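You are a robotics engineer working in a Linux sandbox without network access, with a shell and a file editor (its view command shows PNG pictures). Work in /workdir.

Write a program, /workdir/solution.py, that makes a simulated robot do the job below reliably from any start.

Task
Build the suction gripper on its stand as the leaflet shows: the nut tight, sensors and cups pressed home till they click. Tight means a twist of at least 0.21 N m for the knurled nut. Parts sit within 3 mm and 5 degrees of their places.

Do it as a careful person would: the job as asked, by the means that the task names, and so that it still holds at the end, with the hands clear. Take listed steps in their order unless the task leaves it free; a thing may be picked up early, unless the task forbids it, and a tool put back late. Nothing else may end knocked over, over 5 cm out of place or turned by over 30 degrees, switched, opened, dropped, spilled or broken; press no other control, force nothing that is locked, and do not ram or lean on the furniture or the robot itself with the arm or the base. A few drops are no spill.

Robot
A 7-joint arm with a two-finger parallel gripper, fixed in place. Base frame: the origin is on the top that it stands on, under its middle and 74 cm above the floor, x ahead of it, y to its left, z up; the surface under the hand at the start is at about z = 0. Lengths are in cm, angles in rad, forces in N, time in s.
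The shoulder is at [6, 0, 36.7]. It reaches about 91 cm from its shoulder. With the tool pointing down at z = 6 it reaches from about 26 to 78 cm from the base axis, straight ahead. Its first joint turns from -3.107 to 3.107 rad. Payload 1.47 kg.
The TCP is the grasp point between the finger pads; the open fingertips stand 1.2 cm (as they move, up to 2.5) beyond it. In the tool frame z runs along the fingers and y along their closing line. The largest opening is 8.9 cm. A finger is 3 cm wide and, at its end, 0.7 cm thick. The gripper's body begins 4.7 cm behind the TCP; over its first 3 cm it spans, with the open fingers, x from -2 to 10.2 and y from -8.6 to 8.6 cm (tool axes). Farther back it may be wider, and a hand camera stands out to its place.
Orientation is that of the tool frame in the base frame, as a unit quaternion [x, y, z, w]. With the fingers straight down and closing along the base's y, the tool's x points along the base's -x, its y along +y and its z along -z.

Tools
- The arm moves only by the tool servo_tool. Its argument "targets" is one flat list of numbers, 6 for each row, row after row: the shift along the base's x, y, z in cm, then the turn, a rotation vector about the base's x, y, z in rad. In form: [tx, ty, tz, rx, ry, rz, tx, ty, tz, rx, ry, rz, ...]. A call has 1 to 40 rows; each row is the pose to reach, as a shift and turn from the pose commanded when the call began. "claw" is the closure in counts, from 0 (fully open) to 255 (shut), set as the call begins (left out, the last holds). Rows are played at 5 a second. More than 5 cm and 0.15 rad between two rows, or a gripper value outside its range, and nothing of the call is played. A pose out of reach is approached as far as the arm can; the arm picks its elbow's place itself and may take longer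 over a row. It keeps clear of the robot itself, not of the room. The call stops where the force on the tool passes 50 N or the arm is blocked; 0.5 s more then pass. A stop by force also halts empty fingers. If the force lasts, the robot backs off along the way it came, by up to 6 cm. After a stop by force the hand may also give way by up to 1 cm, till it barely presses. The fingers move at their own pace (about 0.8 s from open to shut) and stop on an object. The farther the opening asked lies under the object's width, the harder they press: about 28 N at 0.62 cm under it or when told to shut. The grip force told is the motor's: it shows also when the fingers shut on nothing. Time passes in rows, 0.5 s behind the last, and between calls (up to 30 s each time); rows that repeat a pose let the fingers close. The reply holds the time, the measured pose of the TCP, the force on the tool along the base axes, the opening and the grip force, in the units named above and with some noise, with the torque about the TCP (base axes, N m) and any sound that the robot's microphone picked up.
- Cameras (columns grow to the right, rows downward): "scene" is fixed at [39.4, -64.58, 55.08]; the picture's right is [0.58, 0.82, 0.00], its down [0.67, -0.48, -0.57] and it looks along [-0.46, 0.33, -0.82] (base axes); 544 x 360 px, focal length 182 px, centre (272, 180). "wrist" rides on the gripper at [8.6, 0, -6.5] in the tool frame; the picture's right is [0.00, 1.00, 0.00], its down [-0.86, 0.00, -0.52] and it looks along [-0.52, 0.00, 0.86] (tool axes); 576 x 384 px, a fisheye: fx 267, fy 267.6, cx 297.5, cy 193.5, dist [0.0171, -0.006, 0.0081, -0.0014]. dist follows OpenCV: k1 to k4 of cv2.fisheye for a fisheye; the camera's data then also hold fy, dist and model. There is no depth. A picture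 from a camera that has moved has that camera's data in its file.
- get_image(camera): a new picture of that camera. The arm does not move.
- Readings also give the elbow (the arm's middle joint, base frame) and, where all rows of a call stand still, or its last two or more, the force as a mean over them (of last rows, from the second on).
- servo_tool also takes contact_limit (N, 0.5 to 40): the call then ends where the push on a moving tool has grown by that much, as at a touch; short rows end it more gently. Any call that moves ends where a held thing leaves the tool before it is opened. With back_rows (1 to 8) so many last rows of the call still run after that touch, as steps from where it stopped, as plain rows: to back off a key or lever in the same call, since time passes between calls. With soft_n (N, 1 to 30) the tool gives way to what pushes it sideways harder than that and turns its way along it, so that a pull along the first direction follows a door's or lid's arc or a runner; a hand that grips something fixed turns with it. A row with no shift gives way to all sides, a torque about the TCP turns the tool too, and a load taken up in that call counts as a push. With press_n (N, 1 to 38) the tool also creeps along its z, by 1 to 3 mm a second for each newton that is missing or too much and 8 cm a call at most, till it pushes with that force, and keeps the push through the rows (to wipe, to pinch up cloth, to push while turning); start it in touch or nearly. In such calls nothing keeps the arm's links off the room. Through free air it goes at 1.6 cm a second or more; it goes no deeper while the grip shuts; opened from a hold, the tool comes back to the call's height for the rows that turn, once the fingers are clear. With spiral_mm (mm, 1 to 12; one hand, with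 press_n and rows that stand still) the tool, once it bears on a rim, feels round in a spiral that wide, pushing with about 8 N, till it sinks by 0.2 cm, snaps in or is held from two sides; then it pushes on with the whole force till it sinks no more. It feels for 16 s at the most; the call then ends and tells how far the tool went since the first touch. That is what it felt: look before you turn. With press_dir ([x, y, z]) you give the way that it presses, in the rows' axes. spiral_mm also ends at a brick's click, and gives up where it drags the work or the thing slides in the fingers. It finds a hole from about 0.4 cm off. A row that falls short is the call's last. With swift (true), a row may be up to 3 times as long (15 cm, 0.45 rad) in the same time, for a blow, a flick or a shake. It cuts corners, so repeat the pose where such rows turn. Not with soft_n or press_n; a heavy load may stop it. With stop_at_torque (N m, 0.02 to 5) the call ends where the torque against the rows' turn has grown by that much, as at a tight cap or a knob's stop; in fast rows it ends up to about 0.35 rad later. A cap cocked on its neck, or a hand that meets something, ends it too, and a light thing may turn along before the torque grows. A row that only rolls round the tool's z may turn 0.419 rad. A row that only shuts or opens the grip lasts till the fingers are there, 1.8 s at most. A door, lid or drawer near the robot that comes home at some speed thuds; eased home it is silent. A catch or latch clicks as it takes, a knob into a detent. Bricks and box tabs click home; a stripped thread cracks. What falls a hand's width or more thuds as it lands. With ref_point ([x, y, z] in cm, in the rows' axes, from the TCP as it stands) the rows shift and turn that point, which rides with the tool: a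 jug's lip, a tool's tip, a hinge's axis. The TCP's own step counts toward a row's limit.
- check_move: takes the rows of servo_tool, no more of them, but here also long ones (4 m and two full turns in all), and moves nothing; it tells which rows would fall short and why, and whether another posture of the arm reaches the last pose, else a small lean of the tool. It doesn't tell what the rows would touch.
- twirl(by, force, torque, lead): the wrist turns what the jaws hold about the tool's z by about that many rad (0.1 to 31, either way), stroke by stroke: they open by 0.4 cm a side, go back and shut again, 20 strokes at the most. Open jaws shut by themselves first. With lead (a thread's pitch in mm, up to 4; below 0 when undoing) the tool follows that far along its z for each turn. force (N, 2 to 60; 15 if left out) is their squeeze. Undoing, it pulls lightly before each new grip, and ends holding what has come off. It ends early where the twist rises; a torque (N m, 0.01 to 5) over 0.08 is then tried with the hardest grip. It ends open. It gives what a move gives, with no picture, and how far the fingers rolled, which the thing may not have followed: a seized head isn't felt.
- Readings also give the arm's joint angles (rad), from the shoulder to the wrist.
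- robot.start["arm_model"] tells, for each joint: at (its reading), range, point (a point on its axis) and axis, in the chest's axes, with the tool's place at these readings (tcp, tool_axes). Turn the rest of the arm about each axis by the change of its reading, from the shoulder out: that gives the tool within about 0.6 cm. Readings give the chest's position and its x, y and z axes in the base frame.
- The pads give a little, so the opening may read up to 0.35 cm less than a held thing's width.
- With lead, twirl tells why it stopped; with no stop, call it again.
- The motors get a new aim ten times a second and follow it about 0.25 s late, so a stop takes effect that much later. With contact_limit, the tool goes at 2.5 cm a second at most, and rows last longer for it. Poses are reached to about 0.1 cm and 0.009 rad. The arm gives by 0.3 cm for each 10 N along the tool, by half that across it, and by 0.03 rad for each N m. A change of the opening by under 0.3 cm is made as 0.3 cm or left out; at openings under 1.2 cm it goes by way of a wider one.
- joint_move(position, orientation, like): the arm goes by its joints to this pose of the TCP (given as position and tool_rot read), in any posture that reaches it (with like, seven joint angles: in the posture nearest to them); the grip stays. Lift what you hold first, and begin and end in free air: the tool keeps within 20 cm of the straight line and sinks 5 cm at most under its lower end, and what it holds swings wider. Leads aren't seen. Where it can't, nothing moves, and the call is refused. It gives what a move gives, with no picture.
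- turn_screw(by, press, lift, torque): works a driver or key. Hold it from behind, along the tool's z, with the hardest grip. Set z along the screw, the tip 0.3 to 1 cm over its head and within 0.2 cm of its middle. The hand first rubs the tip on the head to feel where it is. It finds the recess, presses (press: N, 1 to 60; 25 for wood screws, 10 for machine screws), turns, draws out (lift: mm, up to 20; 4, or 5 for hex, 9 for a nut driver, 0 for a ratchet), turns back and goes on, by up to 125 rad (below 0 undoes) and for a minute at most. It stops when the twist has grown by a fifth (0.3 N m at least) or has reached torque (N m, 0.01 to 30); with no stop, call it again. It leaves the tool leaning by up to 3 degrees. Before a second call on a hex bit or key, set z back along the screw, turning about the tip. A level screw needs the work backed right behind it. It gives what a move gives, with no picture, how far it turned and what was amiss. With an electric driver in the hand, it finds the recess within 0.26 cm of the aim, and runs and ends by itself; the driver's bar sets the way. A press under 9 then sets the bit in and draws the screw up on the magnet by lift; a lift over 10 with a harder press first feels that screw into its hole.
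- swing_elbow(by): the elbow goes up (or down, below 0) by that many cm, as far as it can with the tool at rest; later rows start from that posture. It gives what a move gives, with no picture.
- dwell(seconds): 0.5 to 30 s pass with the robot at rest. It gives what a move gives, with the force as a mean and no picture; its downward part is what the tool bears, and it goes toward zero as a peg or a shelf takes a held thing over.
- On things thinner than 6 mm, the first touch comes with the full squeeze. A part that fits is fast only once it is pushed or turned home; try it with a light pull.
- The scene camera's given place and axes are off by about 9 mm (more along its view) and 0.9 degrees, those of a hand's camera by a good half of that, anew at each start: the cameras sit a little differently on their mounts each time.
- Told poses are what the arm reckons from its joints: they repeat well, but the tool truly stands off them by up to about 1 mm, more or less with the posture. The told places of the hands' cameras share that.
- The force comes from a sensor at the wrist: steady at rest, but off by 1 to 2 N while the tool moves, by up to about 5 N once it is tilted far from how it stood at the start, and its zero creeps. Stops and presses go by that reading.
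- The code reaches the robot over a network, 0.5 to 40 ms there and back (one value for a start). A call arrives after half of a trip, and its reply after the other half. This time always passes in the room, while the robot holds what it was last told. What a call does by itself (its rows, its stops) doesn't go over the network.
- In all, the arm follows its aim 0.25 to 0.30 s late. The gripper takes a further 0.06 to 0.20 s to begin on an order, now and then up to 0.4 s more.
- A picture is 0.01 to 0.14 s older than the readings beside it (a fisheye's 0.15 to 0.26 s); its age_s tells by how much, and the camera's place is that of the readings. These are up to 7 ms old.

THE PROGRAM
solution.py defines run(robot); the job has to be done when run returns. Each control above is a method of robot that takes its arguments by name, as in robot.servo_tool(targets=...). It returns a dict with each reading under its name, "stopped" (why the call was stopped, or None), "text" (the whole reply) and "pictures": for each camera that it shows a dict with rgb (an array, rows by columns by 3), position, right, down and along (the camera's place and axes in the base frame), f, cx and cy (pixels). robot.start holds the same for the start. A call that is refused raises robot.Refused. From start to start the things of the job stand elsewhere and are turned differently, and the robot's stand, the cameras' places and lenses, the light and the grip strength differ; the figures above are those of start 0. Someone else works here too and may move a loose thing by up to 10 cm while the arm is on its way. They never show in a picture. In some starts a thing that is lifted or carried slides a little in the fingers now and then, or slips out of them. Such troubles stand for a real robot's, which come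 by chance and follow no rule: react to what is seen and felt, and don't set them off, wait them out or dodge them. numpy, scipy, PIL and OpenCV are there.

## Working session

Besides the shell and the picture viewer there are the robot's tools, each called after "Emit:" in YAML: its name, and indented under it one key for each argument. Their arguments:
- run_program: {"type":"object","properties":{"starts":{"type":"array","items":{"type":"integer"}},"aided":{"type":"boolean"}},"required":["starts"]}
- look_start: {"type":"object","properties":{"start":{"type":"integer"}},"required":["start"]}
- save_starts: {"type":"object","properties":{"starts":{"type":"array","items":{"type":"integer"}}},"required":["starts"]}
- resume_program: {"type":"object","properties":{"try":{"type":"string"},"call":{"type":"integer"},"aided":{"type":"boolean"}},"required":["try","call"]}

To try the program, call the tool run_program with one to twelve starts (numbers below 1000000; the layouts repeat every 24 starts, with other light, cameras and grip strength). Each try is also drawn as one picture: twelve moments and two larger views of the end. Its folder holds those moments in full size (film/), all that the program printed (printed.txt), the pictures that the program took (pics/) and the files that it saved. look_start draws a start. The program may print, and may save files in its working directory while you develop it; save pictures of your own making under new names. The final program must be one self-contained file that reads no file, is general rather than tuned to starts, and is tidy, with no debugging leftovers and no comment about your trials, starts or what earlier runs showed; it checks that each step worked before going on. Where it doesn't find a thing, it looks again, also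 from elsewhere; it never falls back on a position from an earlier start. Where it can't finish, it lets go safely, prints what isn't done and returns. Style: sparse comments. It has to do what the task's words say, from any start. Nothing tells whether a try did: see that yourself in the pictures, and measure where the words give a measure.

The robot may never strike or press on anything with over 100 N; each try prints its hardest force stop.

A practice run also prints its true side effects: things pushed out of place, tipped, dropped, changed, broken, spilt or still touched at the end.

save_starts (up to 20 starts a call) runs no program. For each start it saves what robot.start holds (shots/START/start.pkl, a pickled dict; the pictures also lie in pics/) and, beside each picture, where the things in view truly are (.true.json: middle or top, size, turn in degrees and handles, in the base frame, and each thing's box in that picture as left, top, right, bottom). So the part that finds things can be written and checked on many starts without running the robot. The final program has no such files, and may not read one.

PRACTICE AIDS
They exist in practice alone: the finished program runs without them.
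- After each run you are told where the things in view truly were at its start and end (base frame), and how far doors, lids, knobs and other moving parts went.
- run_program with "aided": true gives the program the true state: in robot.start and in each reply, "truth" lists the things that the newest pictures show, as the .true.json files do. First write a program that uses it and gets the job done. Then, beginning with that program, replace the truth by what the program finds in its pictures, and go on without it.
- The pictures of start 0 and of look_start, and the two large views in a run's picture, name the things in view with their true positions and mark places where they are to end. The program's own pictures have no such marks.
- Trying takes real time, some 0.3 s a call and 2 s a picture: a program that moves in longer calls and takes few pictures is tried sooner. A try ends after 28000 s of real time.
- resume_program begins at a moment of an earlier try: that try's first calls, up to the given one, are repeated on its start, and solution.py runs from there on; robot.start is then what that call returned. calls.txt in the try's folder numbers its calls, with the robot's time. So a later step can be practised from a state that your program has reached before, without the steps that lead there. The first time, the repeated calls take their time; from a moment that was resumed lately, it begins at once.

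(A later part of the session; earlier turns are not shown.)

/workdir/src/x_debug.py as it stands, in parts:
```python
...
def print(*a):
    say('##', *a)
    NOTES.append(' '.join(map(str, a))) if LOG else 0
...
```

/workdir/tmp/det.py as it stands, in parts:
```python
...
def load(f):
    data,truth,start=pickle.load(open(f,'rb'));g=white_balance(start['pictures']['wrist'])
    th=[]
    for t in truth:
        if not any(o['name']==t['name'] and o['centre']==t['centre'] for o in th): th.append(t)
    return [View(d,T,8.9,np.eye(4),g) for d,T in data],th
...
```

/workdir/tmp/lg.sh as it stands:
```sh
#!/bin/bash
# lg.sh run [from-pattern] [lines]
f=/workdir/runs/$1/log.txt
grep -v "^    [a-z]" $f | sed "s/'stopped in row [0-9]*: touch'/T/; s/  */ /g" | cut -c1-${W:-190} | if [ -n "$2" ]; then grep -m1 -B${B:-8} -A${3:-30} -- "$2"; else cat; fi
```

```bash
cd /workdir; W=170 tmp/lg.sh 018_start4 | head -230
```

```text
world@31 stand [48.14 21.6 -0.01] yaw 0.0 tilt 0 mount [-0.17 -0.07 -1.37] extent [-58. 60. -41. 37.] leaflet 0.92 lacking []
 take cup [50.64 16.02 -0.02] yaw 0.0 tilt 0 by [50.7 15.24 2.8 ] yaw 94.7 tilt 174 open 4.1 cost 2.39 legs 2 [52.36 2.55 2.82] yaw 3.1 tilt 174
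 seen@35 [50.67 16. -0.02] yaw 0.0 tilt 0 score 0.84 86 err [ 0.2 0.1 -0. ] T0
 width 2.11 point [ 0.93 -0.01 1.01]
 learn@39 [0. 0. 0.] 0.00 0 err [ 0.1 0.1 -0. ] T1
 |41 78.5 [52.42, 3.85, 10.12] F [0.3, -1.4, -0.1] w 0.0 ['stopped: the held thing left the tool; the commanded pose is now the measured one']
## the cup slipped out; trying again
world@52 stand [48.14 21.6 -0.01] yaw 0.0 tilt 0 mount [-0.17 -0.07 -1.37] extent [-58. 60. -41. 37.] leaflet 0.92 lacking []
 take carrier [28.89 26.25 -0.05] yaw 121.2 tilt 0 by [28.89 26.25 2.5 ] yaw 121.2 tilt 180 open 5.1 cost 0.19 legs 2 False
 seen@56 [28.97 26.31 -0.04] yaw 121.0 tilt 0 score 0.78 151 err [ 0.2 0.1 -0. ] T0 Y-59.0
 width 3.6 point [0.01 0.01 1.83]
 learn@60 [ 0. 0.13 -0.02] 0.79 105 err [ 0.2 0.2 -0. ] T0 Y-59.0
 hold@65 w 3.6 firm [ 0. -0.01 0. ] [-0. -0. -0.2] 0.10 104 slid [ 0.05 -0.14 0.3 ] [-0.1 0.1 -0.2] 0.83 104 err [ 0.1 -0. 0.3] T0 Y-180.0 SLID
 base moved [0.02 0.01 0.01] -0.05 score 0.82 72
 |68 122.1 [48.1, 21.54, 9.02] F [0.1, 0.0, -2.2] w 3.6 [T]
 sink short 0.01 off [ 0.02 -0.04]
 confirm carrier [ 0.02 0.01 -0.01] score 0.84 128
 mounted@71 [48.17 21.62 6.18] yaw -0.4 tilt 0 score 0.84 128 err [ 0.2 0.1 -0. ] T0 Y180.0
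 take stem [45.99 30.38 -0.01] yaw 0.0 tilt 0 by [45.99 30.38 5.76] yaw 37.2 tilt 180 open 2.3 cost 0.00 legs 2 False
 seen@76 [46.03 30.36 -0.02] yaw 0.0 tilt 0 score 0.75 85 err [ 0.1 0.1 -0.1] T0
 width 0.79 point [-0.01 0.01 1.39]
 learn@80 [0. 0.01 0. ] 0.67 25 err [ 0.1 0.1 -0.1] T0
 hold@84 w 0.79 firm [-0.01 -0.02 -0.01] [ 0. -0. -0.] 0.36 25 slid [-0.26 -0.04 0.21] [ 0.1 -1.8 0. ] 0.74 25 err [ 0.1 0.1 -0. ] T0 SLID
 base moved [-0.03 0. 0. ] -0.04 score 0.94 149
 |87 143.1 [42.75, 17.4, 12.93] F [0.3, -0.3, 1.6] w 0.79 [T]
 |88 144.2 [42.69, 17.38, 12.85] F [0.1, -0.6, 1.9] w 0.79 [T]
 |89 145.2 [42.7, 17.4, 12.88] F [0.1, -0.2, 1.6] w 0.79 [T]
 sink short 0.62 off [ 0.02 -0.03]
 |90 151.0 [42.38, 17.33, 11.95] F [0.4, 0.0, 2.2] w 0.79 ['the tool went since the first touch: [-0.33, -0.05, -0.9]', 'stopped in row 3: it sank and bears again, or is 
 sink short -0.30 off [-0.29 -0.11]
 confirm stem [-0.04 -0.03 -0. ] score 0.73 70
 mounted@94 [42.57 17.43 6.25] yaw -0.4 tilt 0 score 0.73 70 err [ 0.1 0. -0.1] T0
 take stem [70.5 3.6 0.01] yaw 0.0 tilt 0 by [70.5 3.6 5.78] yaw 3.2 tilt 180 open 2.3 cost 0.00 legs 2 False
 seen@98 [70.48 3.53 0.01] yaw 0.0 tilt 0 score 0.76 85 err [ 0.2 0. -0.1] T0
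 width 0.79 point [-0. -0.03 1.35]
 learn@102 [-0.01 -0.03 0. ] 0.66 25 err [ 0.2 0. -0.1] T0
 hold@107 w 0.79 firm [-0.01 0. -0.01] [-0. -0. 0.] 0.92 25 slid [-0.19 0.01 0.19] [-0. -2. 0.] 0.84 25 err [ 0.1 0.1 -0. ] T0 
 base moved [-0.01 -0.06 -0. ] -0.41 score 0.91 131
 |110 175.0 [42.79, 25.83, 12.77] F [0.1, -0.2, -0.1] w 0.79 [T]
 |111 176.7 [42.77, 25.81, 12.05] F [-0.4, -0.6, 0.6] w 0.79 [T]
 sink short 0.05 off [0.06 0. ]
 confirm stem [ 0.06 0.08 -0. ] score 0.78 70
 mounted@114 [42.76 25.92 6.25] yaw -0.9 tilt 0 score 0.78 70 err [ 0.1 0.1 -0.1] T0
 take stem [69.75 -1.21 -0.01] yaw 0.0 tilt 0 by [69.75 -1.21 5.77] yaw -1.1 tilt 180 open 2.3 cost 0.00 legs 2 False
 seen@118 [69.69 -1.24 -0.01] yaw 0.0 tilt 0 score 0.69 86 err [ 0.1 0.1 -0.1] T0
 width 0.79 point [ 0.03 -0.03 1.36]
 learn@122 [-0.03 -0.02 -0. ] 0.68 25 err [ 0.1 0.1 -0.1] T1
 hold@126 w 0.79 firm [ 0. -0.02 0. ] [ 0. 0. -0.] 0.85 25 slid [-0.18 -0.01 0.14] [ 0. -3. 0.] 0.78 25 err [ 0.1 0.1 -0. ] T1 
 base moved [0.04 0.01 0.02] -0.19 score 0.91 113
 |129 198.7 [53.65, 17.32, 12.8] F [0.0, -0.3, -0.3] w 0.79 [T]
 |130 200.4 [53.59, 17.28, 12.05] F [0.5, -0.2, 0.9] w 0.79 [T]
 sink short 0.02 off [0.01 0.04]
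 confirm stem [ 0.04 0.02 -0.01] score 0.72 70
 mounted@133 [53.63 17.28 6.26] yaw -1.0 tilt 0 score 0.72 70 err [ 0.1 0.1 -0.1] T0
 take stem [76.77 32.57 0. ] yaw 0.0 tilt 0 by [76.4 32.4 5.72] yaw 24.7 tilt 163 open 2.3 cost 0.51 legs 2 [55.74 3.56 5.71] yaw 4.1 tilt 163
 seen@137 [76.8 32.47 0. ] yaw 0.0 tilt 0 score 0.71 80 err [ 0.1 0.1 -0.1] T0
 width 0.79 point [-0.03 -0.03 1.37]
 learn@141 [ 0.03 -0.01 0.01] 0.78 10 err [ 0.1 0.1 -0.1] T0
 hold@145 w 0.79 firm [-0. -0. -0.] [ 0. -0. -0.] 0.98 9 slid [-0. -0. -0.02] [ 0. -0.1 -0. ] 0.99 9 err [ 0.2 -0. -0. ] T0 
 |147 223.3 [55.76, 3.58, 5.7] F [0.2, -0.4, 0.7] w 0.79 [T]
 |148 224.2 [55.76, 3.58, 5.7] F [0.2, 0.1, 0.5] w 0.79 [T]
 put down short -0.02
 put@151 [56.15 3.67 -0. ] yaw -13.9 tilt 0 score 0.74 81 err [ 0.1 0.1 -0.1] T0
 take stem [56.15 3.67 -0. ] yaw -13.9 tilt 0 by [56.15 3.67 5.78] yaw 4.2 tilt 180 open 2.3 cost 0.00 legs 2 False
 seen@155 [56.15 3.67 -0. ] yaw -13.9 tilt 0 score 0.75 85 err [ 0.2 0.1 -0.1] T0
 width 0.79 point [-0.03 0. 1.31]
 learn@159 [-0.04 -0.01 0. ] 0.63 23 err [ 0.1 0.1 -0.1] T1
 hold@164 w 0.79 firm [-0.01 0. -0.01] [-0. -0. -0.] 0.89 23 slid [-0.18 0.01 0.18] [ 0. -1.4 -0. ] 0.84 23 err [ 0.2 0.1 -0. ] T1 
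 base moved [-0.03 0.02 -0.01] 0.67 score 0.92 87
 |167 247.4 [53.82, 25.76, 12.79] F [-0.7, -0.9, 2.5] w 0.79 [T]
 |168 249.2 [53.8, 25.74, 12.0] F [-0.4, -0.6, 1.6] w 0.79 [T]
 |169 250.4 [53.81, 25.74, 11.98] F [-0.4, -0.6, 2.0] w 0.79 [T]
 sink short 0.02 off [ 0.06 -0.01]
 confirm stem [ 0.02 0.01 -0. ] score 0.75 70
 mounted@172 [53.69 25.76 6.26] yaw -0.4 tilt 0 score 0.75 70 err [ 0.1 0.1 -0.1] T0
 take guide [ 8.03 26.68 -0.03] yaw 18.3 tilt 0 by [ 1.49 28.94 2.59] yaw 108.3 tilt 180 open 3.9 cost 1.52 legs 4 [66.45 -7.96 2.61] yaw -12.7 tilt 180
 seen@177 [ 8.01 26.73 -0.01] yaw 18.3 tilt 0 score 0.90 162 err [0.1 0.1 0. ] T0 Y18.0
 width 2.4 point [-0.07 0.07 2.05]
 learn@183 [-0. 0.15 -0. ] 0.85 147 err [0.1 0.1 0. ] T0 Y18.0
 hold@190 w 2.4 firm [-0.1 -0.09 -0.01] [-0. -0. 1.1] 0.11 141 slid [-0.01 -0.13 0.55] [0.6 1.8 1.1] 0.57 131 err [-0. -0. 0.6] T3 Y-103.0 SLID
 |192 282.9 [66.53, -8.07, 2.86] F [0.2, 0.1, -1.6] w 2.4 [T]
 put down short -0.18
 put@195 [ 61.15 -12.43 -0. ] yaw -102.8 tilt 0 score 0.94 201 err [0.1 0.1 0. ] T0 Y-103.0
 take guide [ 61.15 -12.43 -0. ] yaw -102.8 tilt 0 by [ 61.15 -12.43 2.54] yaw 77.2 tilt 180 open 5.1 cost 0.24 legs 2 False
 seen@199 [ 61.19 -12.47 0. ] yaw -102.9 tilt 0 score 0.88 175 err [0.2 0. 0. ] T0 Y-103.0
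 width 3.6 point [ 0. -0.01 1.99]
 learn@203 [ 0.02 0.09 -0.02] 0.93 124 err [0.2 0. 0. ] T0 Y-103.0
 |204 298.0 [61.1, -12.41, 9.82] F [-0.1, -0.1, 0.3] w 0.0 ['stopped in row 5: the held thing left the tool; the commanded pose is now the measured one']
## the guide slipped out; trying again
world@215 stand [48.15 21.61 -0. ] yaw -0.0 tilt 0 mount [-0.17 -0.07 -1.37] extent [-58. 60. -41. 37.] leaflet 0.92 lacking []
 take guide [ 61.42 -12.42 0.01] yaw 77.5 tilt 0 by [ 61.42 -12.42 2.56] yaw -102.5 tilt 180 open 5.1 cost 0.24 legs 2 False
 seen@219 [ 61.38 -12.34 0. ] yaw 77.5 tilt 0 score 0.94 175 err [0.2 0.2 0. ] T0 Y-103.0
 width 3.6 point [ 0.09 -0.03 1.91]
 learn@223 [ 0.05 -0. -0. ] 0.95 124 err [0.1 0.1 0. ] T0 Y-102.0
 |226 334.1 [48.83, 20.85, 18.68] F [-0.1, 0.0, 0.0] w 0.0 ['stopped: the held thing left the tool; the commanded pose is now the measured one']
## the guide slipped out; trying again
world@282 stand [48.15 21.61 -0. ] yaw -0.0 tilt 0 mount [-0.17 -0.07 -1.37] extent [-58. 60. -41. 37.] leaflet 0.88 lacking ['guide', 'stem']
## no stem was found; trying again
 look_at there is no clear way
world@327 stand [48.15 21.61 -0. ] yaw -0.0 tilt 0 mount [-0.17 -0.07 -1.37] extent [-58. 60. -41. 37.] leaflet 0.82 lacking ['guide', 'stem']
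## no stem was found; trying again
 look_at there is no clear way
 |360 548.8 [40.14, 29.65, 12.47] F [0.0, -0.4, 0.4] w 8.88 ['stopped: the force on the tool passed its limit at 50 N (the readings are from after the stop); the commande
 swing miss [-0.05 -0.01 0.03 -0.26 -0.25 0.46 0.47]
 look_at the arm was stopped on its way
## the arm was stopped on its way; trying again
world@408 stand [48.15 21.61 -0. ] yaw -0.0 tilt 0 mount [-0.17 -0.07 -1.37] extent [-58. 60. -41. 37.] leaflet 0.88 lacking ['guide', 'stem']
 take stem [47.51 10.62 0.95] yaw -56.2 tilt 95 by [45.07 14.27 2.59] yaw -56.2 tilt 180 open 2.3 cost 8.31 legs 2 [54.9 3.52 2.6 ] yaw 4.1 tilt 180
 seen@413 [47.45 10.61 0.95] yaw -55.6 tilt 95 score 0.51 90 err [ 0.1 0.1 -0. ] T97
 width 0.76 point [-0.03 0.06 2.04]
 learn@417 [-0.01 -0.04 0. ] 0.69 51 err [ 0.1 0.1 -0. ] T96
 hold@422 w 0.76 firm [0.03 0.01 0.02] [-0. -0. 0.] 0.68 51 slid [ 0.13 0. -0.05] [ 0. 0.2 -0. ] 0.86 51 err [ 0.1 0.1 -0. ] T96 
 |424 652.9 [54.81, 3.54, 2.6] F [-0.3, -0.1, 0.7] w 0.76 [T]
 |425 653.9 [54.81, 3.54, 2.6] F [-0.5, -0.1, 1.0] w 0.76 [T]
 put down short -0.02
 doubt@428 0.48 90
 put@434 [59.29 3.79 0.96] yaw -0.2 tilt 95 score 0.47 278 err [ 0.2 0.2 -0. ] T97
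 take stem [50.88 33.51 0.96] yaw 48.9 tilt 95 by [50.28 32.82 2.76] yaw 48.9 tilt 174 open 2.4 cost 9.98 legs 2 [57.37 -4.59 2.76] yaw -5.1 tilt 174
 doubt@439 0.47 90
 seen@445 [50.95 33.47 0.96] yaw 49.2 tilt 95 score 0.47 274 err [ 0.2 0.1 -0. ] T97
 width 1.56 point [-0.9 -0.03 1.89]
 learn@451 [0.02 0.1 0. ] 0.38 65 err [ 0.2 0. -0. ] T97
 |452 699.9 [50.32, 32.82, 10.05] F [0.2, -0.3, 0.2] w 0.0 ['stopped in row 5: the held thing left the tool; the commanded pose is now the measured one']
## the stem slipped out; trying again
world@507 stand [48.15 21.61 -0. ] yaw -0.0 tilt 0 mount [-0.17 -0.07 -1.37] extent [-58. 60. -41. 37.] leaflet 0.89 lacking ['guide', 'stem']
 take stem [59.27 3.89 0.96] yaw 1.8 tilt 95 by [53.94 3.72 2.85] yaw 1.8 tilt 128 open 2.3 cost 3.83 legs 2 [60.39 -3.05 5.14] yaw 84.3 tilt 136
 seen@511 [59.29 3.82 0.95] yaw 2.4 tilt 95 score 0.50 92 err [ 0.2 0.1 -0. ] T97
 width 0.79 point [-1.21 0. 2.19]
 learn@515 [-0.02 -0.01 -0.01] 0.60 35 err [ 0.2 -0. -0. ] T97
 |519 802.6 [60.42, -3.11, 15.37] F [0.6, -0.2, 0.5] w 0.0 ['heard: thud', 'stopped in row 4: the held thing left the tool; the commanded pose is now the measured one']
## the stem slipped out; trying again
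world@557 stand [48.15 21.61 -0. ] yaw -0.0 tilt 0 mount [-0.17 -0.07 -1.37] extent [-58. 60. -41. 37.] leaflet 0.81 lacking []
 take stem [60.3 -5.49 -0. ] yaw 0.0 tilt 0 by [60.3 -5.49 5.77] yaw -5.8 tilt 180 open 2.3 cost 0.00 legs 2 False
 seen@561 [60.3 -5.48 -0. ] yaw 0.0 tilt 0 score 0.78 86 err [ 0.1 0. -0.1] T0
 width 0.79 point [-0. 0.01 1.44]
 learn@565 [-0.03 -0.04 0. ] 0.69 27 err [ 0.2 0.1 -0.1] T0
 hold@569 w 0.79 firm [-0.01 -0.02 -0. ] [ 0. -0. -0.] 0.92 27 slid [-0.21 -0.02 0.22] [ 0. -2.2 0. ] 0.82 27 err [ 0.1 0. -0. ] T0 
 base moved [0. 0.02 0. ] 1.52 score 0.91 139
 |572 875.8 [42.76, 17.25, 12.09] F [-0.6, -0.1, 2.3] w 0.79 [T]
 sink short -0.01 off [0.01 0.02]
 confirm stem [ 0.02 0.03 -0. ] score 0.77 70
 mounted@575 [42.75 17.33 6.26] yaw 1.1 tilt 0 score 0.77 70 err [ 0.1 0.1 -0.1] T0
 take stem [33.21 21.13 0.95] yaw -159.8 tilt 95 by [34.72 21.68 2.61] yaw 20.2 tilt 180 open 3.1 cost 7.31 legs 2 [54.64 3.5 2.62] yaw 4.1 tilt 180
 doubt@580 0.44 90
 seen@586 [33.16 21.12 0.95] yaw -159.6 tilt 95 score 0.40 275 err [ 0.1 0. -0. ] T97
 width 1.6 point [-0.07 -0.01 1.87]
 learn@592 [0.06 0.02 0.01] 0.45 39 err [ 0.1 0.1 -0. ] T97
 hold@597 w 1.6 firm [-0.01 -0.01 -0.02] [ 0. -0. 0.] 0.73 39 slid [-0.01 -0.01 -0.05] [0. 0.4 0. ] 0.83 39 err [ 0.1 0. -0. ] T97 
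 |599 915.2 [54.59, 3.43, 2.69] F [-0.5, -0.4, 0.9] w 1.6 [T]
 |600 916.2 [54.57, 3.47, 2.7] F [-0.8, 0.0, 0.6] w 1.6 [T]
 put down short 0.02
 doubt@603 0.28 90
 put@609 [53.02 2.98 0.95] yaw -177.9 tilt 95 score 0.45 277 err [ 0.1 -0.1 -0. ] T97
 take stem [54.34 35.91 0.94] yaw 37.1 tilt 95 by [52.54 34.54 2.74] yaw 37.1 tilt 174 open 3.1 cost 8.32 legs 2 [53.01 -8.55 2.76] yaw -10.3 tilt 174
 doubt@614 0.45 85
 seen@620 [54.35 35.83 0.93] yaw 35.6 tilt 95 score 0.47 271 err [ 0. 0.2 -0. ] T97
 width 1.56 point [ 0.54 -0.03 2.02]
 learn@626 [ 0. 0.03 -0. ] 0.24 60 err [ 0.1 0.1 -0. ] T97
 hold@631 w 1.56 firm [-0.01 -0.03 -0.01] [ 0. 0. -0.] 0.49 60 slid [-0.08 -0.02 0.05] [0. 0.1 0. ] 0.49 60 err [0.1 0. 0. ] T96 
 |633 970.2 [52.98, -8.58, 2.74] F [-0.1, -0.1, 0.7] w 1.56 [T]
 |634 971.2 [52.98, -8.58, 2.74] F [-0.3, -0.2, 1.0] w 1.56 [T]
 put down short -0.02
 put@637 [55.35 -8.86 0.95] yaw -8.0 tilt 95 score 0.54 88 err [ 0.2 -0. -0. ] T97
 take stem [53.02 2.98 0.95] yaw -177.9 tilt 95 by [57.62 3.15 3.01] yaw 2.1 tilt 146 open 2.3 cost 3.57 legs 2 [53.69 3.43 4.41] yaw 4.1 tilt 119
 doubt@642 0.45 88
 seen@648 [53.03 2.84 1. ] yaw -173.3 tilt 95 score 0.55 280 err [0.1 0. 0. ] T97
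 width 0.79 point [ 1.2 -0.02 2.13]
 learn@654 [ 0.01 -0.04 -0.02] 0.58 22 err [0.2 0.1 0. ] T97
 hold@659 w 0.79 firm [0.01 0.02 0.01] [ 0. 0. -0.] 0.58 21 slid [0.05 0.01 0.08] [ 0. 1.5 -0. ] 0.59 21 err [0. 0.1 0.2] T1 
 |661 1015.3 [53.67, 3.41, 4.56] F [0.2, -0.9, 0.6] w 0.79 [T]
 |662 1016.3 [53.65, 3.41, 4.55] F [0.0, -1.1, 0.8] w 0.79 [T]
 put down short 0.18
 put@665 [56.12 3.58 -0. ] yaw 49.1 tilt 0 score 0.78 79 err [ 0.1 0.1 -0.1] T0
 take stem [56.12 3.58 -0. ] yaw 49.1 tilt 0 by [56.12 3.58 5.78] yaw 4.1 tilt 180 open 2.3 cost 0.00 legs 2 False
 seen@670 [56.09 3.62 -0. ] yaw 49.1 tilt 0 score 0.75 84 err [ 0.1 0.1 -0.1] T0
 width 0.79 point [ 0.02 -0.05 1.35]
 learn@674 [-0.02 -0.03 0. ] 0.66 24 err [ 0.1 0.1 -0.1] T0
 hold@679 w 0.79 firm [-0.01 -0.02 -0.01] [ 0. -0. 0.] 0.89 24 slid [-0.2 -0.01 0.22] [ 0. -1.5 -0. ] 0.84 24 err [0.1 0.1 0. ] T0 
 base moved [-0. -0. -0.] -0.32 score 0.89 116
 |682 1041.3 [42.67, 25.72, 12.06] F [-0.8, -0.5, 1.4] w 0.79 [T]
 |683 1042.7 [42.67, 25.73, 12.02] F [-0.2, -0.6, 2.4] w 0.79 [T]
 sink short 0.01 off [0.09 0.05]
 confirm stem [ 0.1 -0.02 -0.01] score 0.85 70
 mounted@686 [42.68 25.71 6.25] yaw 0.8 tilt 0 score 0.85 70 err [ 0.1 0.1 -0.1] T0
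 take stem [55.35 -8.86 0.95] yaw -8.0 tilt 95 by [49.86 -8.09 2.73] yaw -8.0 tilt 123 open 2.3 cost 3.81 legs 2 [58.41 3.77 5.36] yaw 4.1 tilt 142
 doubt@691 0.41 90
 seen@698 [55.36 -8.87 0.95] yaw -8.0 tilt 95 score 0.47 278 err [ 0.2 -0. -0. ] T97
 width 0.79 point [-1.2 0.02 2.12]
 learn@705 [-0.01 0.03 -0.01] 0.63 36 err [ 0.1 -0. -0. ] T97
 hold@710 w 0.79 firm [ 0.01 -0.05 0.01] [0. 0. 0.] 0.74 36 slid [ 0.13 -0.05 -0.08] [0.1 1.5 0. ] 0.73 36 err [-0. -0. -0.1] T2 
 |712 1091.7 [58.44, 3.68, 5.3] F [-0.4, 0.6, 0.8] w 0.79 [T]
 |713 1092.7 [58.47, 3.69, 5.29] F [-0.6, 0.7, 0.8] w 0.79 [T]
 put down short -0.06
 put@716 [56.4 3.6 -0.01] yaw -92.2 tilt 0 score 0.79 87 err [ 0.1 0.1 -0.1] T0
 take stem [56.4 3.6 -0.01] yaw -92.2 tilt 0 by [56.4 3.6 5.77] yaw 4.1 tilt 180 open 2.3 cost 0.00 legs 2 False
 seen@720 [56.42 3.59 -0.01] yaw -92.2 tilt 0 score 0.68 84 err [ 0.1 0.1 -0.1] T0
 width 0.79 point [-0.01 -0. 1.3 ]
 learn@724 [-0. -0.03 0. ] 0.67 23 err [ 0.1 0.1 -0.1] T0
 hold@729 w 0.79 firm [-0.01 0.01 -0.01] [-0. -0. 0.] 0.78 23 slid [-0.18 0.01 0.16] [-0. -2. 0.] 0.73 23 err [ 0.1 0.1 -0.1] T0 
 base moved [-0.01 -0.06 -0. ] -0.74 score 0.92 87
 |732 1115.7 [53.73, 25.74, 12.13] F [-0.2, -0.1, 1.0] w 0.79 [T]
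 |733 1116.9 [53.72, 25.75, 12.12] F [-0.6, 0.0, 1.7] w 0.79 [T]
 |734 1118.1 [53.71, 25.74, 12.11] F [-0.2, 0.0, 1.8] w 0.79 [T]
 sink short 0.16 off [0.07 0.01]
 confirm stem [ 0.04 -0. -0.01] score 0.77 70
 mounted@737 [53.66 25.75 6.25] yaw 0.1 tilt 0 score 0.77 70 err [ 0.1 0. -0.1] T0
 take guide [42.47 32.4 0.07] yaw -0.6 tilt 0 by [48.01 36.09 2.68] yaw -90.6 tilt 180 open 3.9 cost 2.12 legs 2 [44.75 -7.5 2.61] yaw 19.9 tilt 180
 seen@741 [42.36 32.45 0.12] yaw -1.2 tilt 0 score 0.72 210 err [0.1 0.3 0.1] T180 Y-1.0
 width 2.4 point [-0.49 -0.09 2.04]
 learn@745 [ 0.03 -0.04 -0.06] 0.73 184 err [0. 0.1 0.2] T180 Y-1.0
 hold@750 w 2.4 firm [0.07 0.01 0.04] [ 0.1 -0. -0.4] 0.20 191 slid [0.18 0.03 0.33] [ 0.5 -3.1 -0. ] 0.75 194 err [-0. 0. 0.5] T177 Y110.0 SLID
 |752 1145.0 [44.38, -7.56, 2.92] F [-0.1, 0.2, -1.8] w 2.4 [T]
 |753 1146.0 [44.42, -7.59, 2.85] F [-0.1, 0.0, -1.6] w 2.4 [T]
 put down short 0.07
 put@756 [ 50.08 -11.41 0.05] yaw 109.8 tilt 0 score 0.62 210 err [ 0.1 -0. 0.1] T180 Y110.0
 take guide [ 50.08 -11.41 0.05] yaw 109.8 tilt 0 by [ 50.08 -11.41 2.6 ] yaw -70.2 tilt 180 open 5.1 cost 0.15 legs 2 False
 seen@760 [ 50.07 -11.24 0.07] yaw 109.9 tilt 0 score 0.75 173 err [0.1 0.2 0.1] T180 Y110.0
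 width 3.6 point [ 0.04 -0.01 1.96]
 learn@764 [ 0.02 -0.03 -0.05] 0.65 124 err [0.1 0.1 0.1] T180 Y110.0
 hold@769 w 3.6 firm [0.01 0.01 0. ] [-0. -0. 1.] 0.08 124 slid [ 0.17 -0.01 0.42] [ 0. -0.5 0.3] 0.67 128 err [-0. 0.1 0.6] T179 Y-180.0 SLID
 base moved [-0.12 0.09 -0.02] -0.23 score 0.75 48
 |772 1172.2 [47.79, 21.6, 14.75] F [-0.2, 0.0, -2.1] w 3.6 [T]
 |773 1173.3 [47.86, 21.63, 14.76] F [-0.5, -0.1, -0.1] w 3.6 [T]
 |774 1174.3 [47.82, 21.57, 14.77] F [0.2, 0.4, 0.3] w 3.6 [T]
 sink short 3.27 off [ 0.04 -0.02]
 |775 1191.5 [47.72, 21.88, 14.43] F [0.4, -0.7, 7.0] w 3.6 ['the tool went since the first touch: [-0.16, 0.27, -0.32]']
 |776 1192.6 [47.83, 21.9, 14.34] F [-0.3, -1.1, 0.0] w 3.6 [T]
 |777 1193.7 [47.82, 21.9, 14.36] F [-0.2, -0.3, -0.3] w 3.6 [T]
 |778 1194.7 [47.89, 21.91, 14.35] F [0.0, -0.6, 0.4] w 3.6 [T]
 sink short 2.85 off [0.11 0.32]
```

View /workdir/runs/018_start4/film.png

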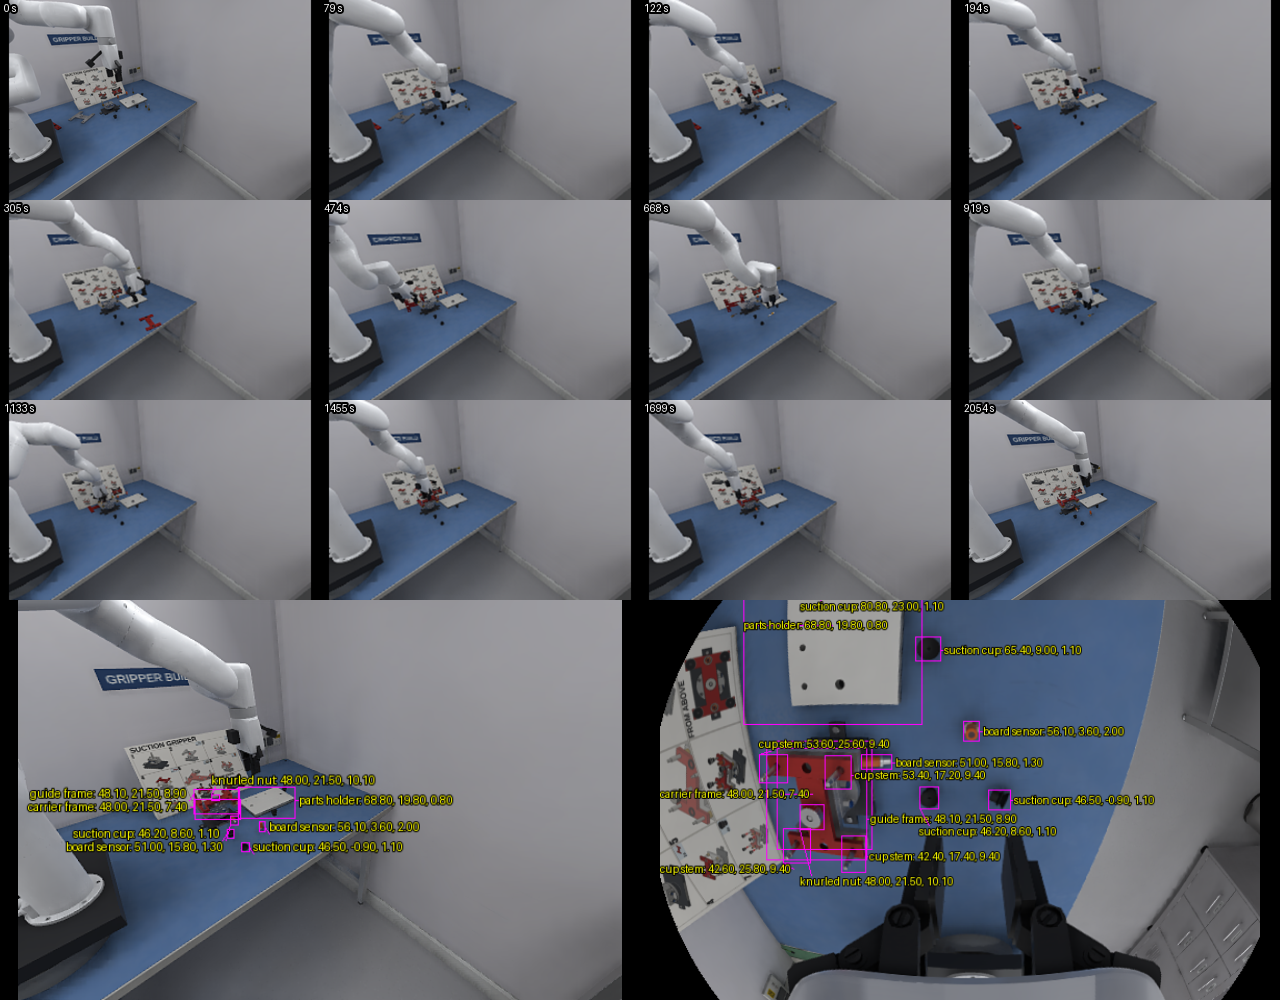

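```bash
cd /workdir; W=150 tmp/lg.sh 018_start4 | sed -n '231,300p' | grep -v "^ |.*\[T\]$"; echo ======; W=150 tmp/lg.sh 018_start8 | grep -E "take cup|doubt|put|##|tight|SLID|press|world"
```

```text
 |779 1211.9 [47.84, 21.82, 14.28] F [0.1, -0.9, 4.5] w 3.6 ['the tool went since the first touch: [-0.06, -0.09, -0.06]']
 hold@784 w 3.6 firm [-0. -0. -0.01] [ 0.1 -0. -0.6] 0.61 128 slid [-0. -0.01 -0.03] [ 0.2 -0.2 -0.6] 0.64 128 err [0.1 0.1 0.2] T178 Y-180.0 
 base moved [ 0.05 -0.1 -0.02] 0.05 score 0.84 49
 sink short 2.74 off [0.1 0.14]
 |790 1227.6 [47.8, 21.59, 11.48] F [-0.4, 0.2, 0.4] w 3.6 ['the tool went since the first touch: [-0.06, -0.02, -2.57]', 'stopped in row 3: it sank a
 sink short 0.01 off [-0.03 0.1 ]
 confirm guide [0.08 0.07 0.01] score 0.73 143
 mounted@794 [48.15 21.61 8.56] yaw -1.1 tilt 0 score 0.73 143 err [0. 0.1 0.2] T180 Y179.0
 take nut [66.43 16.08 1.58] yaw 0.0 tilt 0 by [66.43 16.08 4.36] yaw 14.9 tilt 180 open 4.2 cost 0.32 legs 2 False
 seen@799 [66.38 16.07 1.58] yaw 0.0 tilt 0 score 0.92 64 err [ 0.1 0.1 -0.1] T0
 width 0.0
## the grip on the nut failed; trying again
world@815 stand [48.15 21.61 -0. ] yaw -0.0 tilt 0 mount [-0.17 -0.07 -1.37] extent [-58. 60. -41. 37.] leaflet 0.81 lacking []
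 take nut [72.63 20.42 1.59] yaw 0.0 tilt 0 by [72.63 20.42 4.37] yaw 17.0 tilt 180 open 4.2 cost 0.29 legs 2 False
 seen@819 [72.64 20.4 1.59] yaw 0.0 tilt 0 score 0.86 64 err [ 0.1 0.1 -0. ] T0
 width 2.76 point [-0.04 -0.03 1.73]
 learn@823 [-0.01 -0.03 0. ] 0.97 40 err [ 0.1 0.1 -0.1] T1
 hold@828 w 2.71 firm [-0.01 0.01 -0.01] [ 0. -0. -0.] 0.94 40 slid [-0.01 0.01 -0.02] [ 0. -0.7 -0. ] 0.95 40 err [ 0.1 0.1 -0. ] T0 
 base moved [ 0.02 -0.05 0.01] -0.15 score 0.60 111
 sink short 0.90 off [ 0.08 -0.03]
 |836 1360.9 [48.07, 21.49, 12.71] F [-0.3, -0.1, 0.1] w 4.08 ['fingers rolled: 18.675', 'strokes: 7']
 |837 1421.0 [47.98, 21.51, 12.41] F [-0.1, 0.0, 0.1] w 4.08 ['fingers rolled: 15.708', 'strokes: 6']
 |838 1454.6 [48.07, 21.53, 12.33] F [0.0, 0.1, 0.3] w 4.08 ['fingers rolled: 3.613', 'strokes: 4', 'stopped: the twist at the wrist rose to the torqu
 |839 1467.8 [48.07, 21.52, 12.31] F [-0.4, 0.1, -0.1] w 4.2 ['fingers rolled: 0.367', 'strokes: 2', 'stopped: the twist at the wrist rose to the torq
 tight at 0.11
 confirm nut [-0.06 0.03 0. ] score 0.74 64
 mounted@841 [48.11 21.59 9.38] yaw -1.3 tilt 0 score 0.74 64 err [0.1 0.1 0. ] T0
 take sensor [61.03 33.15 -0.01] yaw 0.0 tilt 0 by [61.03 33.15 4.58] yaw 31.1 tilt 180 open 2.9 cost 0.00 legs 2 False
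 seen@845 [60.99 33.16 -0.02] yaw 0.0 tilt 0 score 0.79 85 err [ 0.1 0.1 -0.1] T0
 width 1.36 point [-0.03 0.07 1.61]
 learn@849 [-0.02 -0.03 -0. ] 0.50 32 err [ 0.1 0. -0.1] T0
 hold@854 w 1.36 firm [-0. 0. -0.] [-0. -0. 0.] 0.87 32 slid [-0.13 0. 0.07] [-0. -0.5 -0. ] 0.92 32 err [ 0. 0. -0.1] T1 
 base moved [0.02 0.02 0. ] 0.00 score 0.78 136
 sink short -0.19 off [-0.02 0.02]
 press False [-10.5 -7.8 30.9] 12.36
## the sensor does not click; trying again
 hold@873 w 1.36 firm [ 0. -0. 0.] [-0. -0. 0.] 0.11 32 slid [-0.2 -0. -0.52] [ 0. -0.9 0. ] 0.72 32 err [ 0.3 0.1 -0.5] T1 SLID
 put down short 0.03
 put@879 [56.21 3.65 -0. ] yaw -119.0 tilt 0 score 0.75 86 err [ 0.1 0.1 -0. ] T0
 take sensor [56.21 3.65 -0. ] yaw -119.0 tilt 0 by [56.21 3.65 4.59] yaw 4.2 tilt 180 open 2.9 cost 0.00 legs 2 False
 seen@883 [56.21 3.63 -0.01] yaw -119.0 tilt 0 score 0.79 85 err [ 0.1 0. -0. ] T0
 width 1.36 point [-0.04 0.01 1.55]
 learn@887 [ 0.05 -0.02 0. ] 0.25 31 err [ 0.2 0.1 -0. ] T1
 |890 1526.6 [45.84, 19.32, 16.62] F [-2.8, 4.7, -0.5] w 0.0 ['heard: thud', 'stopped: the held thing left the tool; the commanded pose is now the mea
## the sensor slipped out; trying again
 swing miss [ 0.22 0. -0.22 -0. 0.02 0.01 -0.01]
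 look_at there is no clear way
 swing miss [ 0.03 0. -0.08 -0.01 -0.18 0.01 0.14]
world@945 stand [48.15 21.61 -0. ] yaw -0.0 tilt 0 mount [-0.17 -0.07 -1.37] extent [-58. 60. -41. 37.] leaflet 0.89 lacking ['sensor']
 take sensor [70.64 34.25 0.04] yaw 0.0 tilt 0 by [70.5 34.17 4.62] yaw 27.9 tilt 174 open 2.9 cost 0.17 legs 2 [55.99 3.59 4.59] yaw 4.1 tilt 174
 seen@949 [70.62 34.21 0.03] yaw 0.0 tilt 0 score 0.79 84 err [ 0.1 0.1 -0. ] T0
 width 1.4 point [-0.02 -0.03 1.6 ]
 learn@953 [-0. 0.04 0. ] 0.48 30 err [ 0.1 0. -0. ] T0
 hold@957 w 1.4 firm [ 0. -0.04 0. ] [-0. -0. -0.] 0.84 29 slid [-0.02 -0.04 0.03] [-0. 0.1 -0. ] 0.85 29 err [0.1 0. 0. ] T0 
 put down short -0.00
 put@963 [56.07 3.61 -0. ] yaw -84.7 tilt 0 score 0.79 83 err [ 0.2 0.1 -0. ] T0
 take sensor [56.07 3.61 -0. ] yaw -84.7 tilt 0 by [56.07 3.61 4.59] yaw 4.1 tilt 180 open 2.9 cost 0.00 legs 2 False
 seen@967 [56.06 3.58 -0.01] yaw -84.7 tilt 0 score 0.79 85 err [ 0.2 0.1 -0. ] T0
======
world@31 stand [47.94 16.36 0.03] yaw 0.1 tilt 0 mount [-0. 0.01 -0.18] extent [-58. 61. -41. 37.] leaflet 0.91 lacking []
 take cup [49.02 24.96 -0. ] yaw 0.0 tilt 0 by [49.02 24.96 2.73] yaw 15.1 tilt 180 open 4.1 cost 0.04 legs 2 [59.96 0.38 2.74] yaw 0.4 tilt 180
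 put down short -0.04
 put@49 [59.96 0.3 -0. ] yaw 162.3 tilt 0 score 0.91 105 err [-0. -0.1 -0. ] T0
 take cup [57.94 11.89 -0.01] yaw 0.0 tilt 0 by [57.94 11.89 2.73] yaw 12.9 tilt 180 open 4.1 cost 0.00 legs 2 [55.98 -7.62 2.74] yaw -8.7 tilt 180
 put down short -0.01
 put@67 [56. -7.7 0. ] yaw -144.1 tilt 0 score 0.92 106 err [-0.1 -0.1 -0. ] T0
 hold@81 w 2.71 firm [0.02 0.04 0.03] [0. 0. 0.] 0.65 38 slid [ 0.14 0.06 -0.04] [ 0. 0.2 -0. ] 0.88 38 err [-0.1 -0. -0. ] T0 SLID
 put down short 0.03
 put@87 [ 48.86 -13.64 -0. ] yaw 148.5 tilt 0 score 0.71 64 err [-0.1 -0.1 -0. ] T0
 hold@183 w 0.79 firm [0. 0. 0.] [-0. 0. 0.] 0.52 6 slid [-0.03 0. 0.03] [-0. -0.7 0. ] 0.77 7 err [-0.1 0.1 0. ] T0 SLID
 put down short -0.00
 put@189 [ 57.84 -16.8 -0. ] yaw 32.8 tilt 0 score 0.79 79 err [-0.2 -0.1 -0.1] T0
 hold@203 w 0.79 firm [-0.03 0. -0.02] [ 0. -0. -0.] 0.64 28 slid [-0.08 0. -0.04] [ 0. -0.8 -0. ] 0.87 28 err [-0. -0.2 0. ] T0 SLID
 hold@225 w 3.6 firm [0.03 0.02 0. ] [ 0. -0. 0.] 0.33 124 slid [ 0.05 0.16 -0.02] [0. 0. 0.2] 0.77 126 err [-0.1 -0. 0. ] T0 Y179.0 SLID
 tight at -0.15
 press True [-8.1 -4. 22.3] 13.0
 hold@298 w 1.39 firm [0. 0.01 0.01] [-0. -0. 0.] 0.19 31 slid [-0.18 0.02 0.13] [ 0. -1.9 0. ] 0.82 31 err [-0.2 -0.1 -0. ] T1 SLID
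 put down short -0.15
 put@303 [ 49.14 -13.81 -0. ] yaw 159.9 tilt 0 score 0.75 80 err [-0.1 -0.1 -0. ] T0
 press True [-9.2 -2.9 18.7] 13.03
 take cup [59.96 0.3 -0. ] yaw 162.3 tilt 0 by [59.96 0.3 2.73] yaw 0.3 tilt 180 open 4.1 cost 0.00 legs 2 False
 press True [-5.2 -1.9 14.1] 14.52
 take cup [56. -7.7 0. ] yaw -144.1 tilt 0 by [56. -7.7 2.74] yaw -8.8 tilt 180 open 4.1 cost 0.00 legs 2 False
 press True [-3.5 -2.2 13.6] 14.58
 take cup [70.93 27.55 2.22] yaw 180.0 tilt 180 by [71.01 26.95 2.98] yaw -82.0 tilt 163 open 4.1 cost 10.60 legs 2 [58.3 0.37 2.69] yaw 0.4 tilt 120
 hold@416 w 1.97 firm [-0.02 -0. -0.02] [-0. -0. -0.] 0.14 27 slid [-0.13 -0. -0.03] [-0. 0.7 0. ] 0.96 27 err [-0. -0.1 0.1] T103 SLID
 put down short -0.02
 doubt@422 0.24 81
## the cup is not where it was; trying again
world@440 stand [47.95 16.36 0.03] yaw -0.1 tilt 0 mount [-0. 0.01 -0.18] extent [-58. 61. -41. 37.] leaflet 0.91 lacking []
 take cup [58.34 0.13 0.8 ] yaw -4.1 tilt 77 by [60.49 -0.02 2.96] yaw -4.1 tilt 163 open 4.1 cost 1.79 legs 2 [58.36 0.37 2.69] yaw 0.4 tilt 120
 put down short 0.08
 put@459 [59.79 0.34 0. ] yaw -63.4 tilt 0 score 0.89 108 err [-0.1 -0.2 -0. ] T0
 take cup [59.79 0.34 0. ] yaw -63.4 tilt 0 by [59.79 0.34 2.74] yaw 0.4 tilt 180 open 4.1 cost 0.00 legs 2 False
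 press True [-8.4 -0.6 20.1] 14.55
 take cup [81.62 11.6 1.61] yaw 0.0 tilt 0 by [81.23 11.54 4.56] yaw 8.7 tilt 163 open 4.1 cost 1.15 legs 2 [59.56 0.38 2.94] yaw 0.4 tilt 163
 put down short 0.05
 put@504 [59.98 0.29 0. ] yaw 158.6 tilt 0 score 0.89 128 err [-0.1 -0.1 -0. ] T0
 take cup [59.98 0.29 0. ] yaw 158.6 tilt 0 by [59.98 0.29 2.74] yaw 0.3 tilt 180 open 4.1 cost 0.00 legs 2 False
 press True [-4.3 -0.5 15.6] 14.5
## The gripper is built.
```

```bash
cd /workdir/tmp; cat show.py crops.py ed.py; ls ../runs/018_start4/v2[2-9]*.pkl ../runs/018_start4/v3[0-6]*.pkl | xargs -n1 basename | tr '\n' ' '
```

```text
import sys,pickle,numpy as np,cv2
from PIL import Image
# show.py run crop(x0,y0,x1,y1|all) scale calls...
run=sys.argv[1]; crop=sys.argv[2]; s=float(sys.argv[3]); ims=[]
for n in sys.argv[4:]:
    p=pickle.load(open(f'runs/{run}/v{n}.pkl','rb')); im=np.asarray(p[0]['rgb'])
    if crop!='all':
        x0,y0,x1,y1=map(int,crop.split(',')); im=im[y0:y1,x0:x1]
    im=cv2.resize(im,None,fx=s,fy=s,interpolation=cv2.INTER_CUBIC); cv2.putText(im,n,(4,14),0,0.5,(255,255,0),1); ims.append(im)
c=max(1,min(len(ims),1300//ims[0].shape[1]))
while len(ims)%c: ims.append(0*ims[0])
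Image.fromarray(np.vstack([np.hstack(ims[i:i+c]) for i in range(0,len(ims),c)])).save('tmp/o.png')
from det import *
def V(run,n):
    p=pickle.load(open(f'/workdir/runs/{run}/v{n}.pkl','rb')); v=View(*p[:5]); v.n=n; v.truth=p[5]; return v
def allv(run,a=0,b=9999):
    ns=sorted(int(f.split('/v')[-1][:-4]) for f in glob.glob(f'/workdir/runs/{run}/v*.pkl'))
    return [V(run,n) for n in ns if a<=n<=b]
def crop(v,c,r=3.2,size=200,gain=1.3):
    c=np.asarray(c,float);q=v.project(c);s=size/2/(r*267/np.linalg.norm(c-v.eye))
    M=np.array([[s,0,size/2-s*q[0]],[0,s,size/2-s*q[1]]]);im=np.clip(cv2.warpAffine(v.rgb,M,(size,size),flags=cv2.INTER_CUBIC)*gain,0,255).astype(np.uint8)
    cv2.putText(im,f'{getattr(v,"n","")} d{np.linalg.norm(c-v.eye):.0f}',(3,12),0,.4,(255,255,0),1);return im
if __name__=='__main__':
    ims=[]
    for run,a,b,c,g in (('017_start6',0,55,(43.4,22.3,2.1),2),('017_start10',0,80,(57.6,-10.1,2.1),2),('017_start6',0,81,(65.7,22.9,2.4),1),('017_start4',248,300,(61.8,14.9,2.4),1)):
        vs=allv(run,a,b);vs=nearest_views(vs,np.array(c),6);ims+=[crop(v,c,gain=g) for v in vs]
    mont(ims,6,'/workdir/tmp/o.png')
def sub(p,a,b):
    p='/workdir/src/'+p; s=open(p).read(); assert s.count(a)==1,(p,a,s.count(a)); open(p,'w').write(s.replace(a,b))
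def between(p,a,b,new):
    p='/workdir/src/'+p; s=open(p).read(); assert s.count(a)==1,(p,a,s.count(a)); i=s.index(a); j=s.index(b,i) if b else len(s); open(p,'w').write(s[:i]+new+s[j:])
v22.pkl v223.pkl v231.pkl v234.pkl v237.pkl v240.pkl v243.pkl v246.pkl v249.pkl v25.pkl v252.pkl v255.pkl v258.pkl v261.pkl v264.pkl v267.pkl v271.pkl v275.pkl v278.pkl v28.pkl v282.pkl v287.pkl v290.pkl v293.pkl v296.pkl v299.pkl v302.pkl v305.pkl v308.pkl v31.pkl v311.pkl v314.pkl v317.pkl v320.pkl v323.pkl v327.pkl v332.pkl v335.pkl v338.pkl v341.pkl v344.pkl v347.pkl v35.pkl v350.pkl v353.pkl v356.pkl v359.pkl v366.pkl v369.pkl 
```

```bash
cd /workdir; python3 tmp/show.py 018_start4 all 0.75 231 234 237 267 271 275 359 366 369; cat > tmp/tr.py <<'E'
import sys,pickle
for n in sys.argv[2:]:
    p=pickle.load(open(f'/workdir/runs/{sys.argv[1]}/v{n}.pkl','rb'))
    print(n,[(t['name'].split()[-2 if 'frame' in t['name'] else -1],t['centre'],t['tilt']) for t in p[5] if 'frame' in t['name'] or 'stem' in t['name'] or 'sensor' in t['name'] or 'nut' in t['name']])
E
python3 tmp/tr.py 018_start4 231 359 366
```

```text
231 [('carrier', [48.0, 21.5, 7.4], 0), ('guide', [48.9, 20.2, 13.1], 0), ('stem', [53.6, 25.7, 9.5], 0), ('stem', [53.5, 17.2, 9.5], 0), ('stem', [42.6, 25.7, 9.5], 0), ('stem', [42.5, 17.3, 9.5], 0), ('sensor', [60.9, 33.1, 2.0], 0), ('sensor', [70.5, 34.1, 2.0], 0), ('nut', [66.3, 16.0, 2.4], 0)]
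359 [('carrier', [48.0, 21.5, 7.4], 0), ('guide', [40.6, 29.0, 5.5], 90), ('stem', [48.7, 31.0, 0.7], 97), ('stem', [53.6, 17.4, 9.5], 0), ('stem', [42.1, 25.3, 9.6], 10), ('stem', [42.6, 17.2, 9.5], 0), ('sensor', [60.9, 33.1, 2.0], 0), ('sensor', [70.5, 34.1, 2.0], 0), ('nut', [66.3, 16.0, 2.4], 0)]
366 [('carrier', [48.0, 21.5, 7.4], 0), ('guide', [40.6, 29.0, 5.5], 90), ('stem', [48.7, 31.0, 0.7], 97), ('stem', [53.6, 17.4, 9.5], 0), ('stem', [36.0, 22.2, 0.7], 97), ('stem', [42.6, 17.2, 9.5], 0), ('sensor', [60.9, 33.1, 2.0], 0), ('sensor', [70.5, 34.1, 2.0], 0), ('nut', [66.3, 16.0, 2.4], 0)]
```

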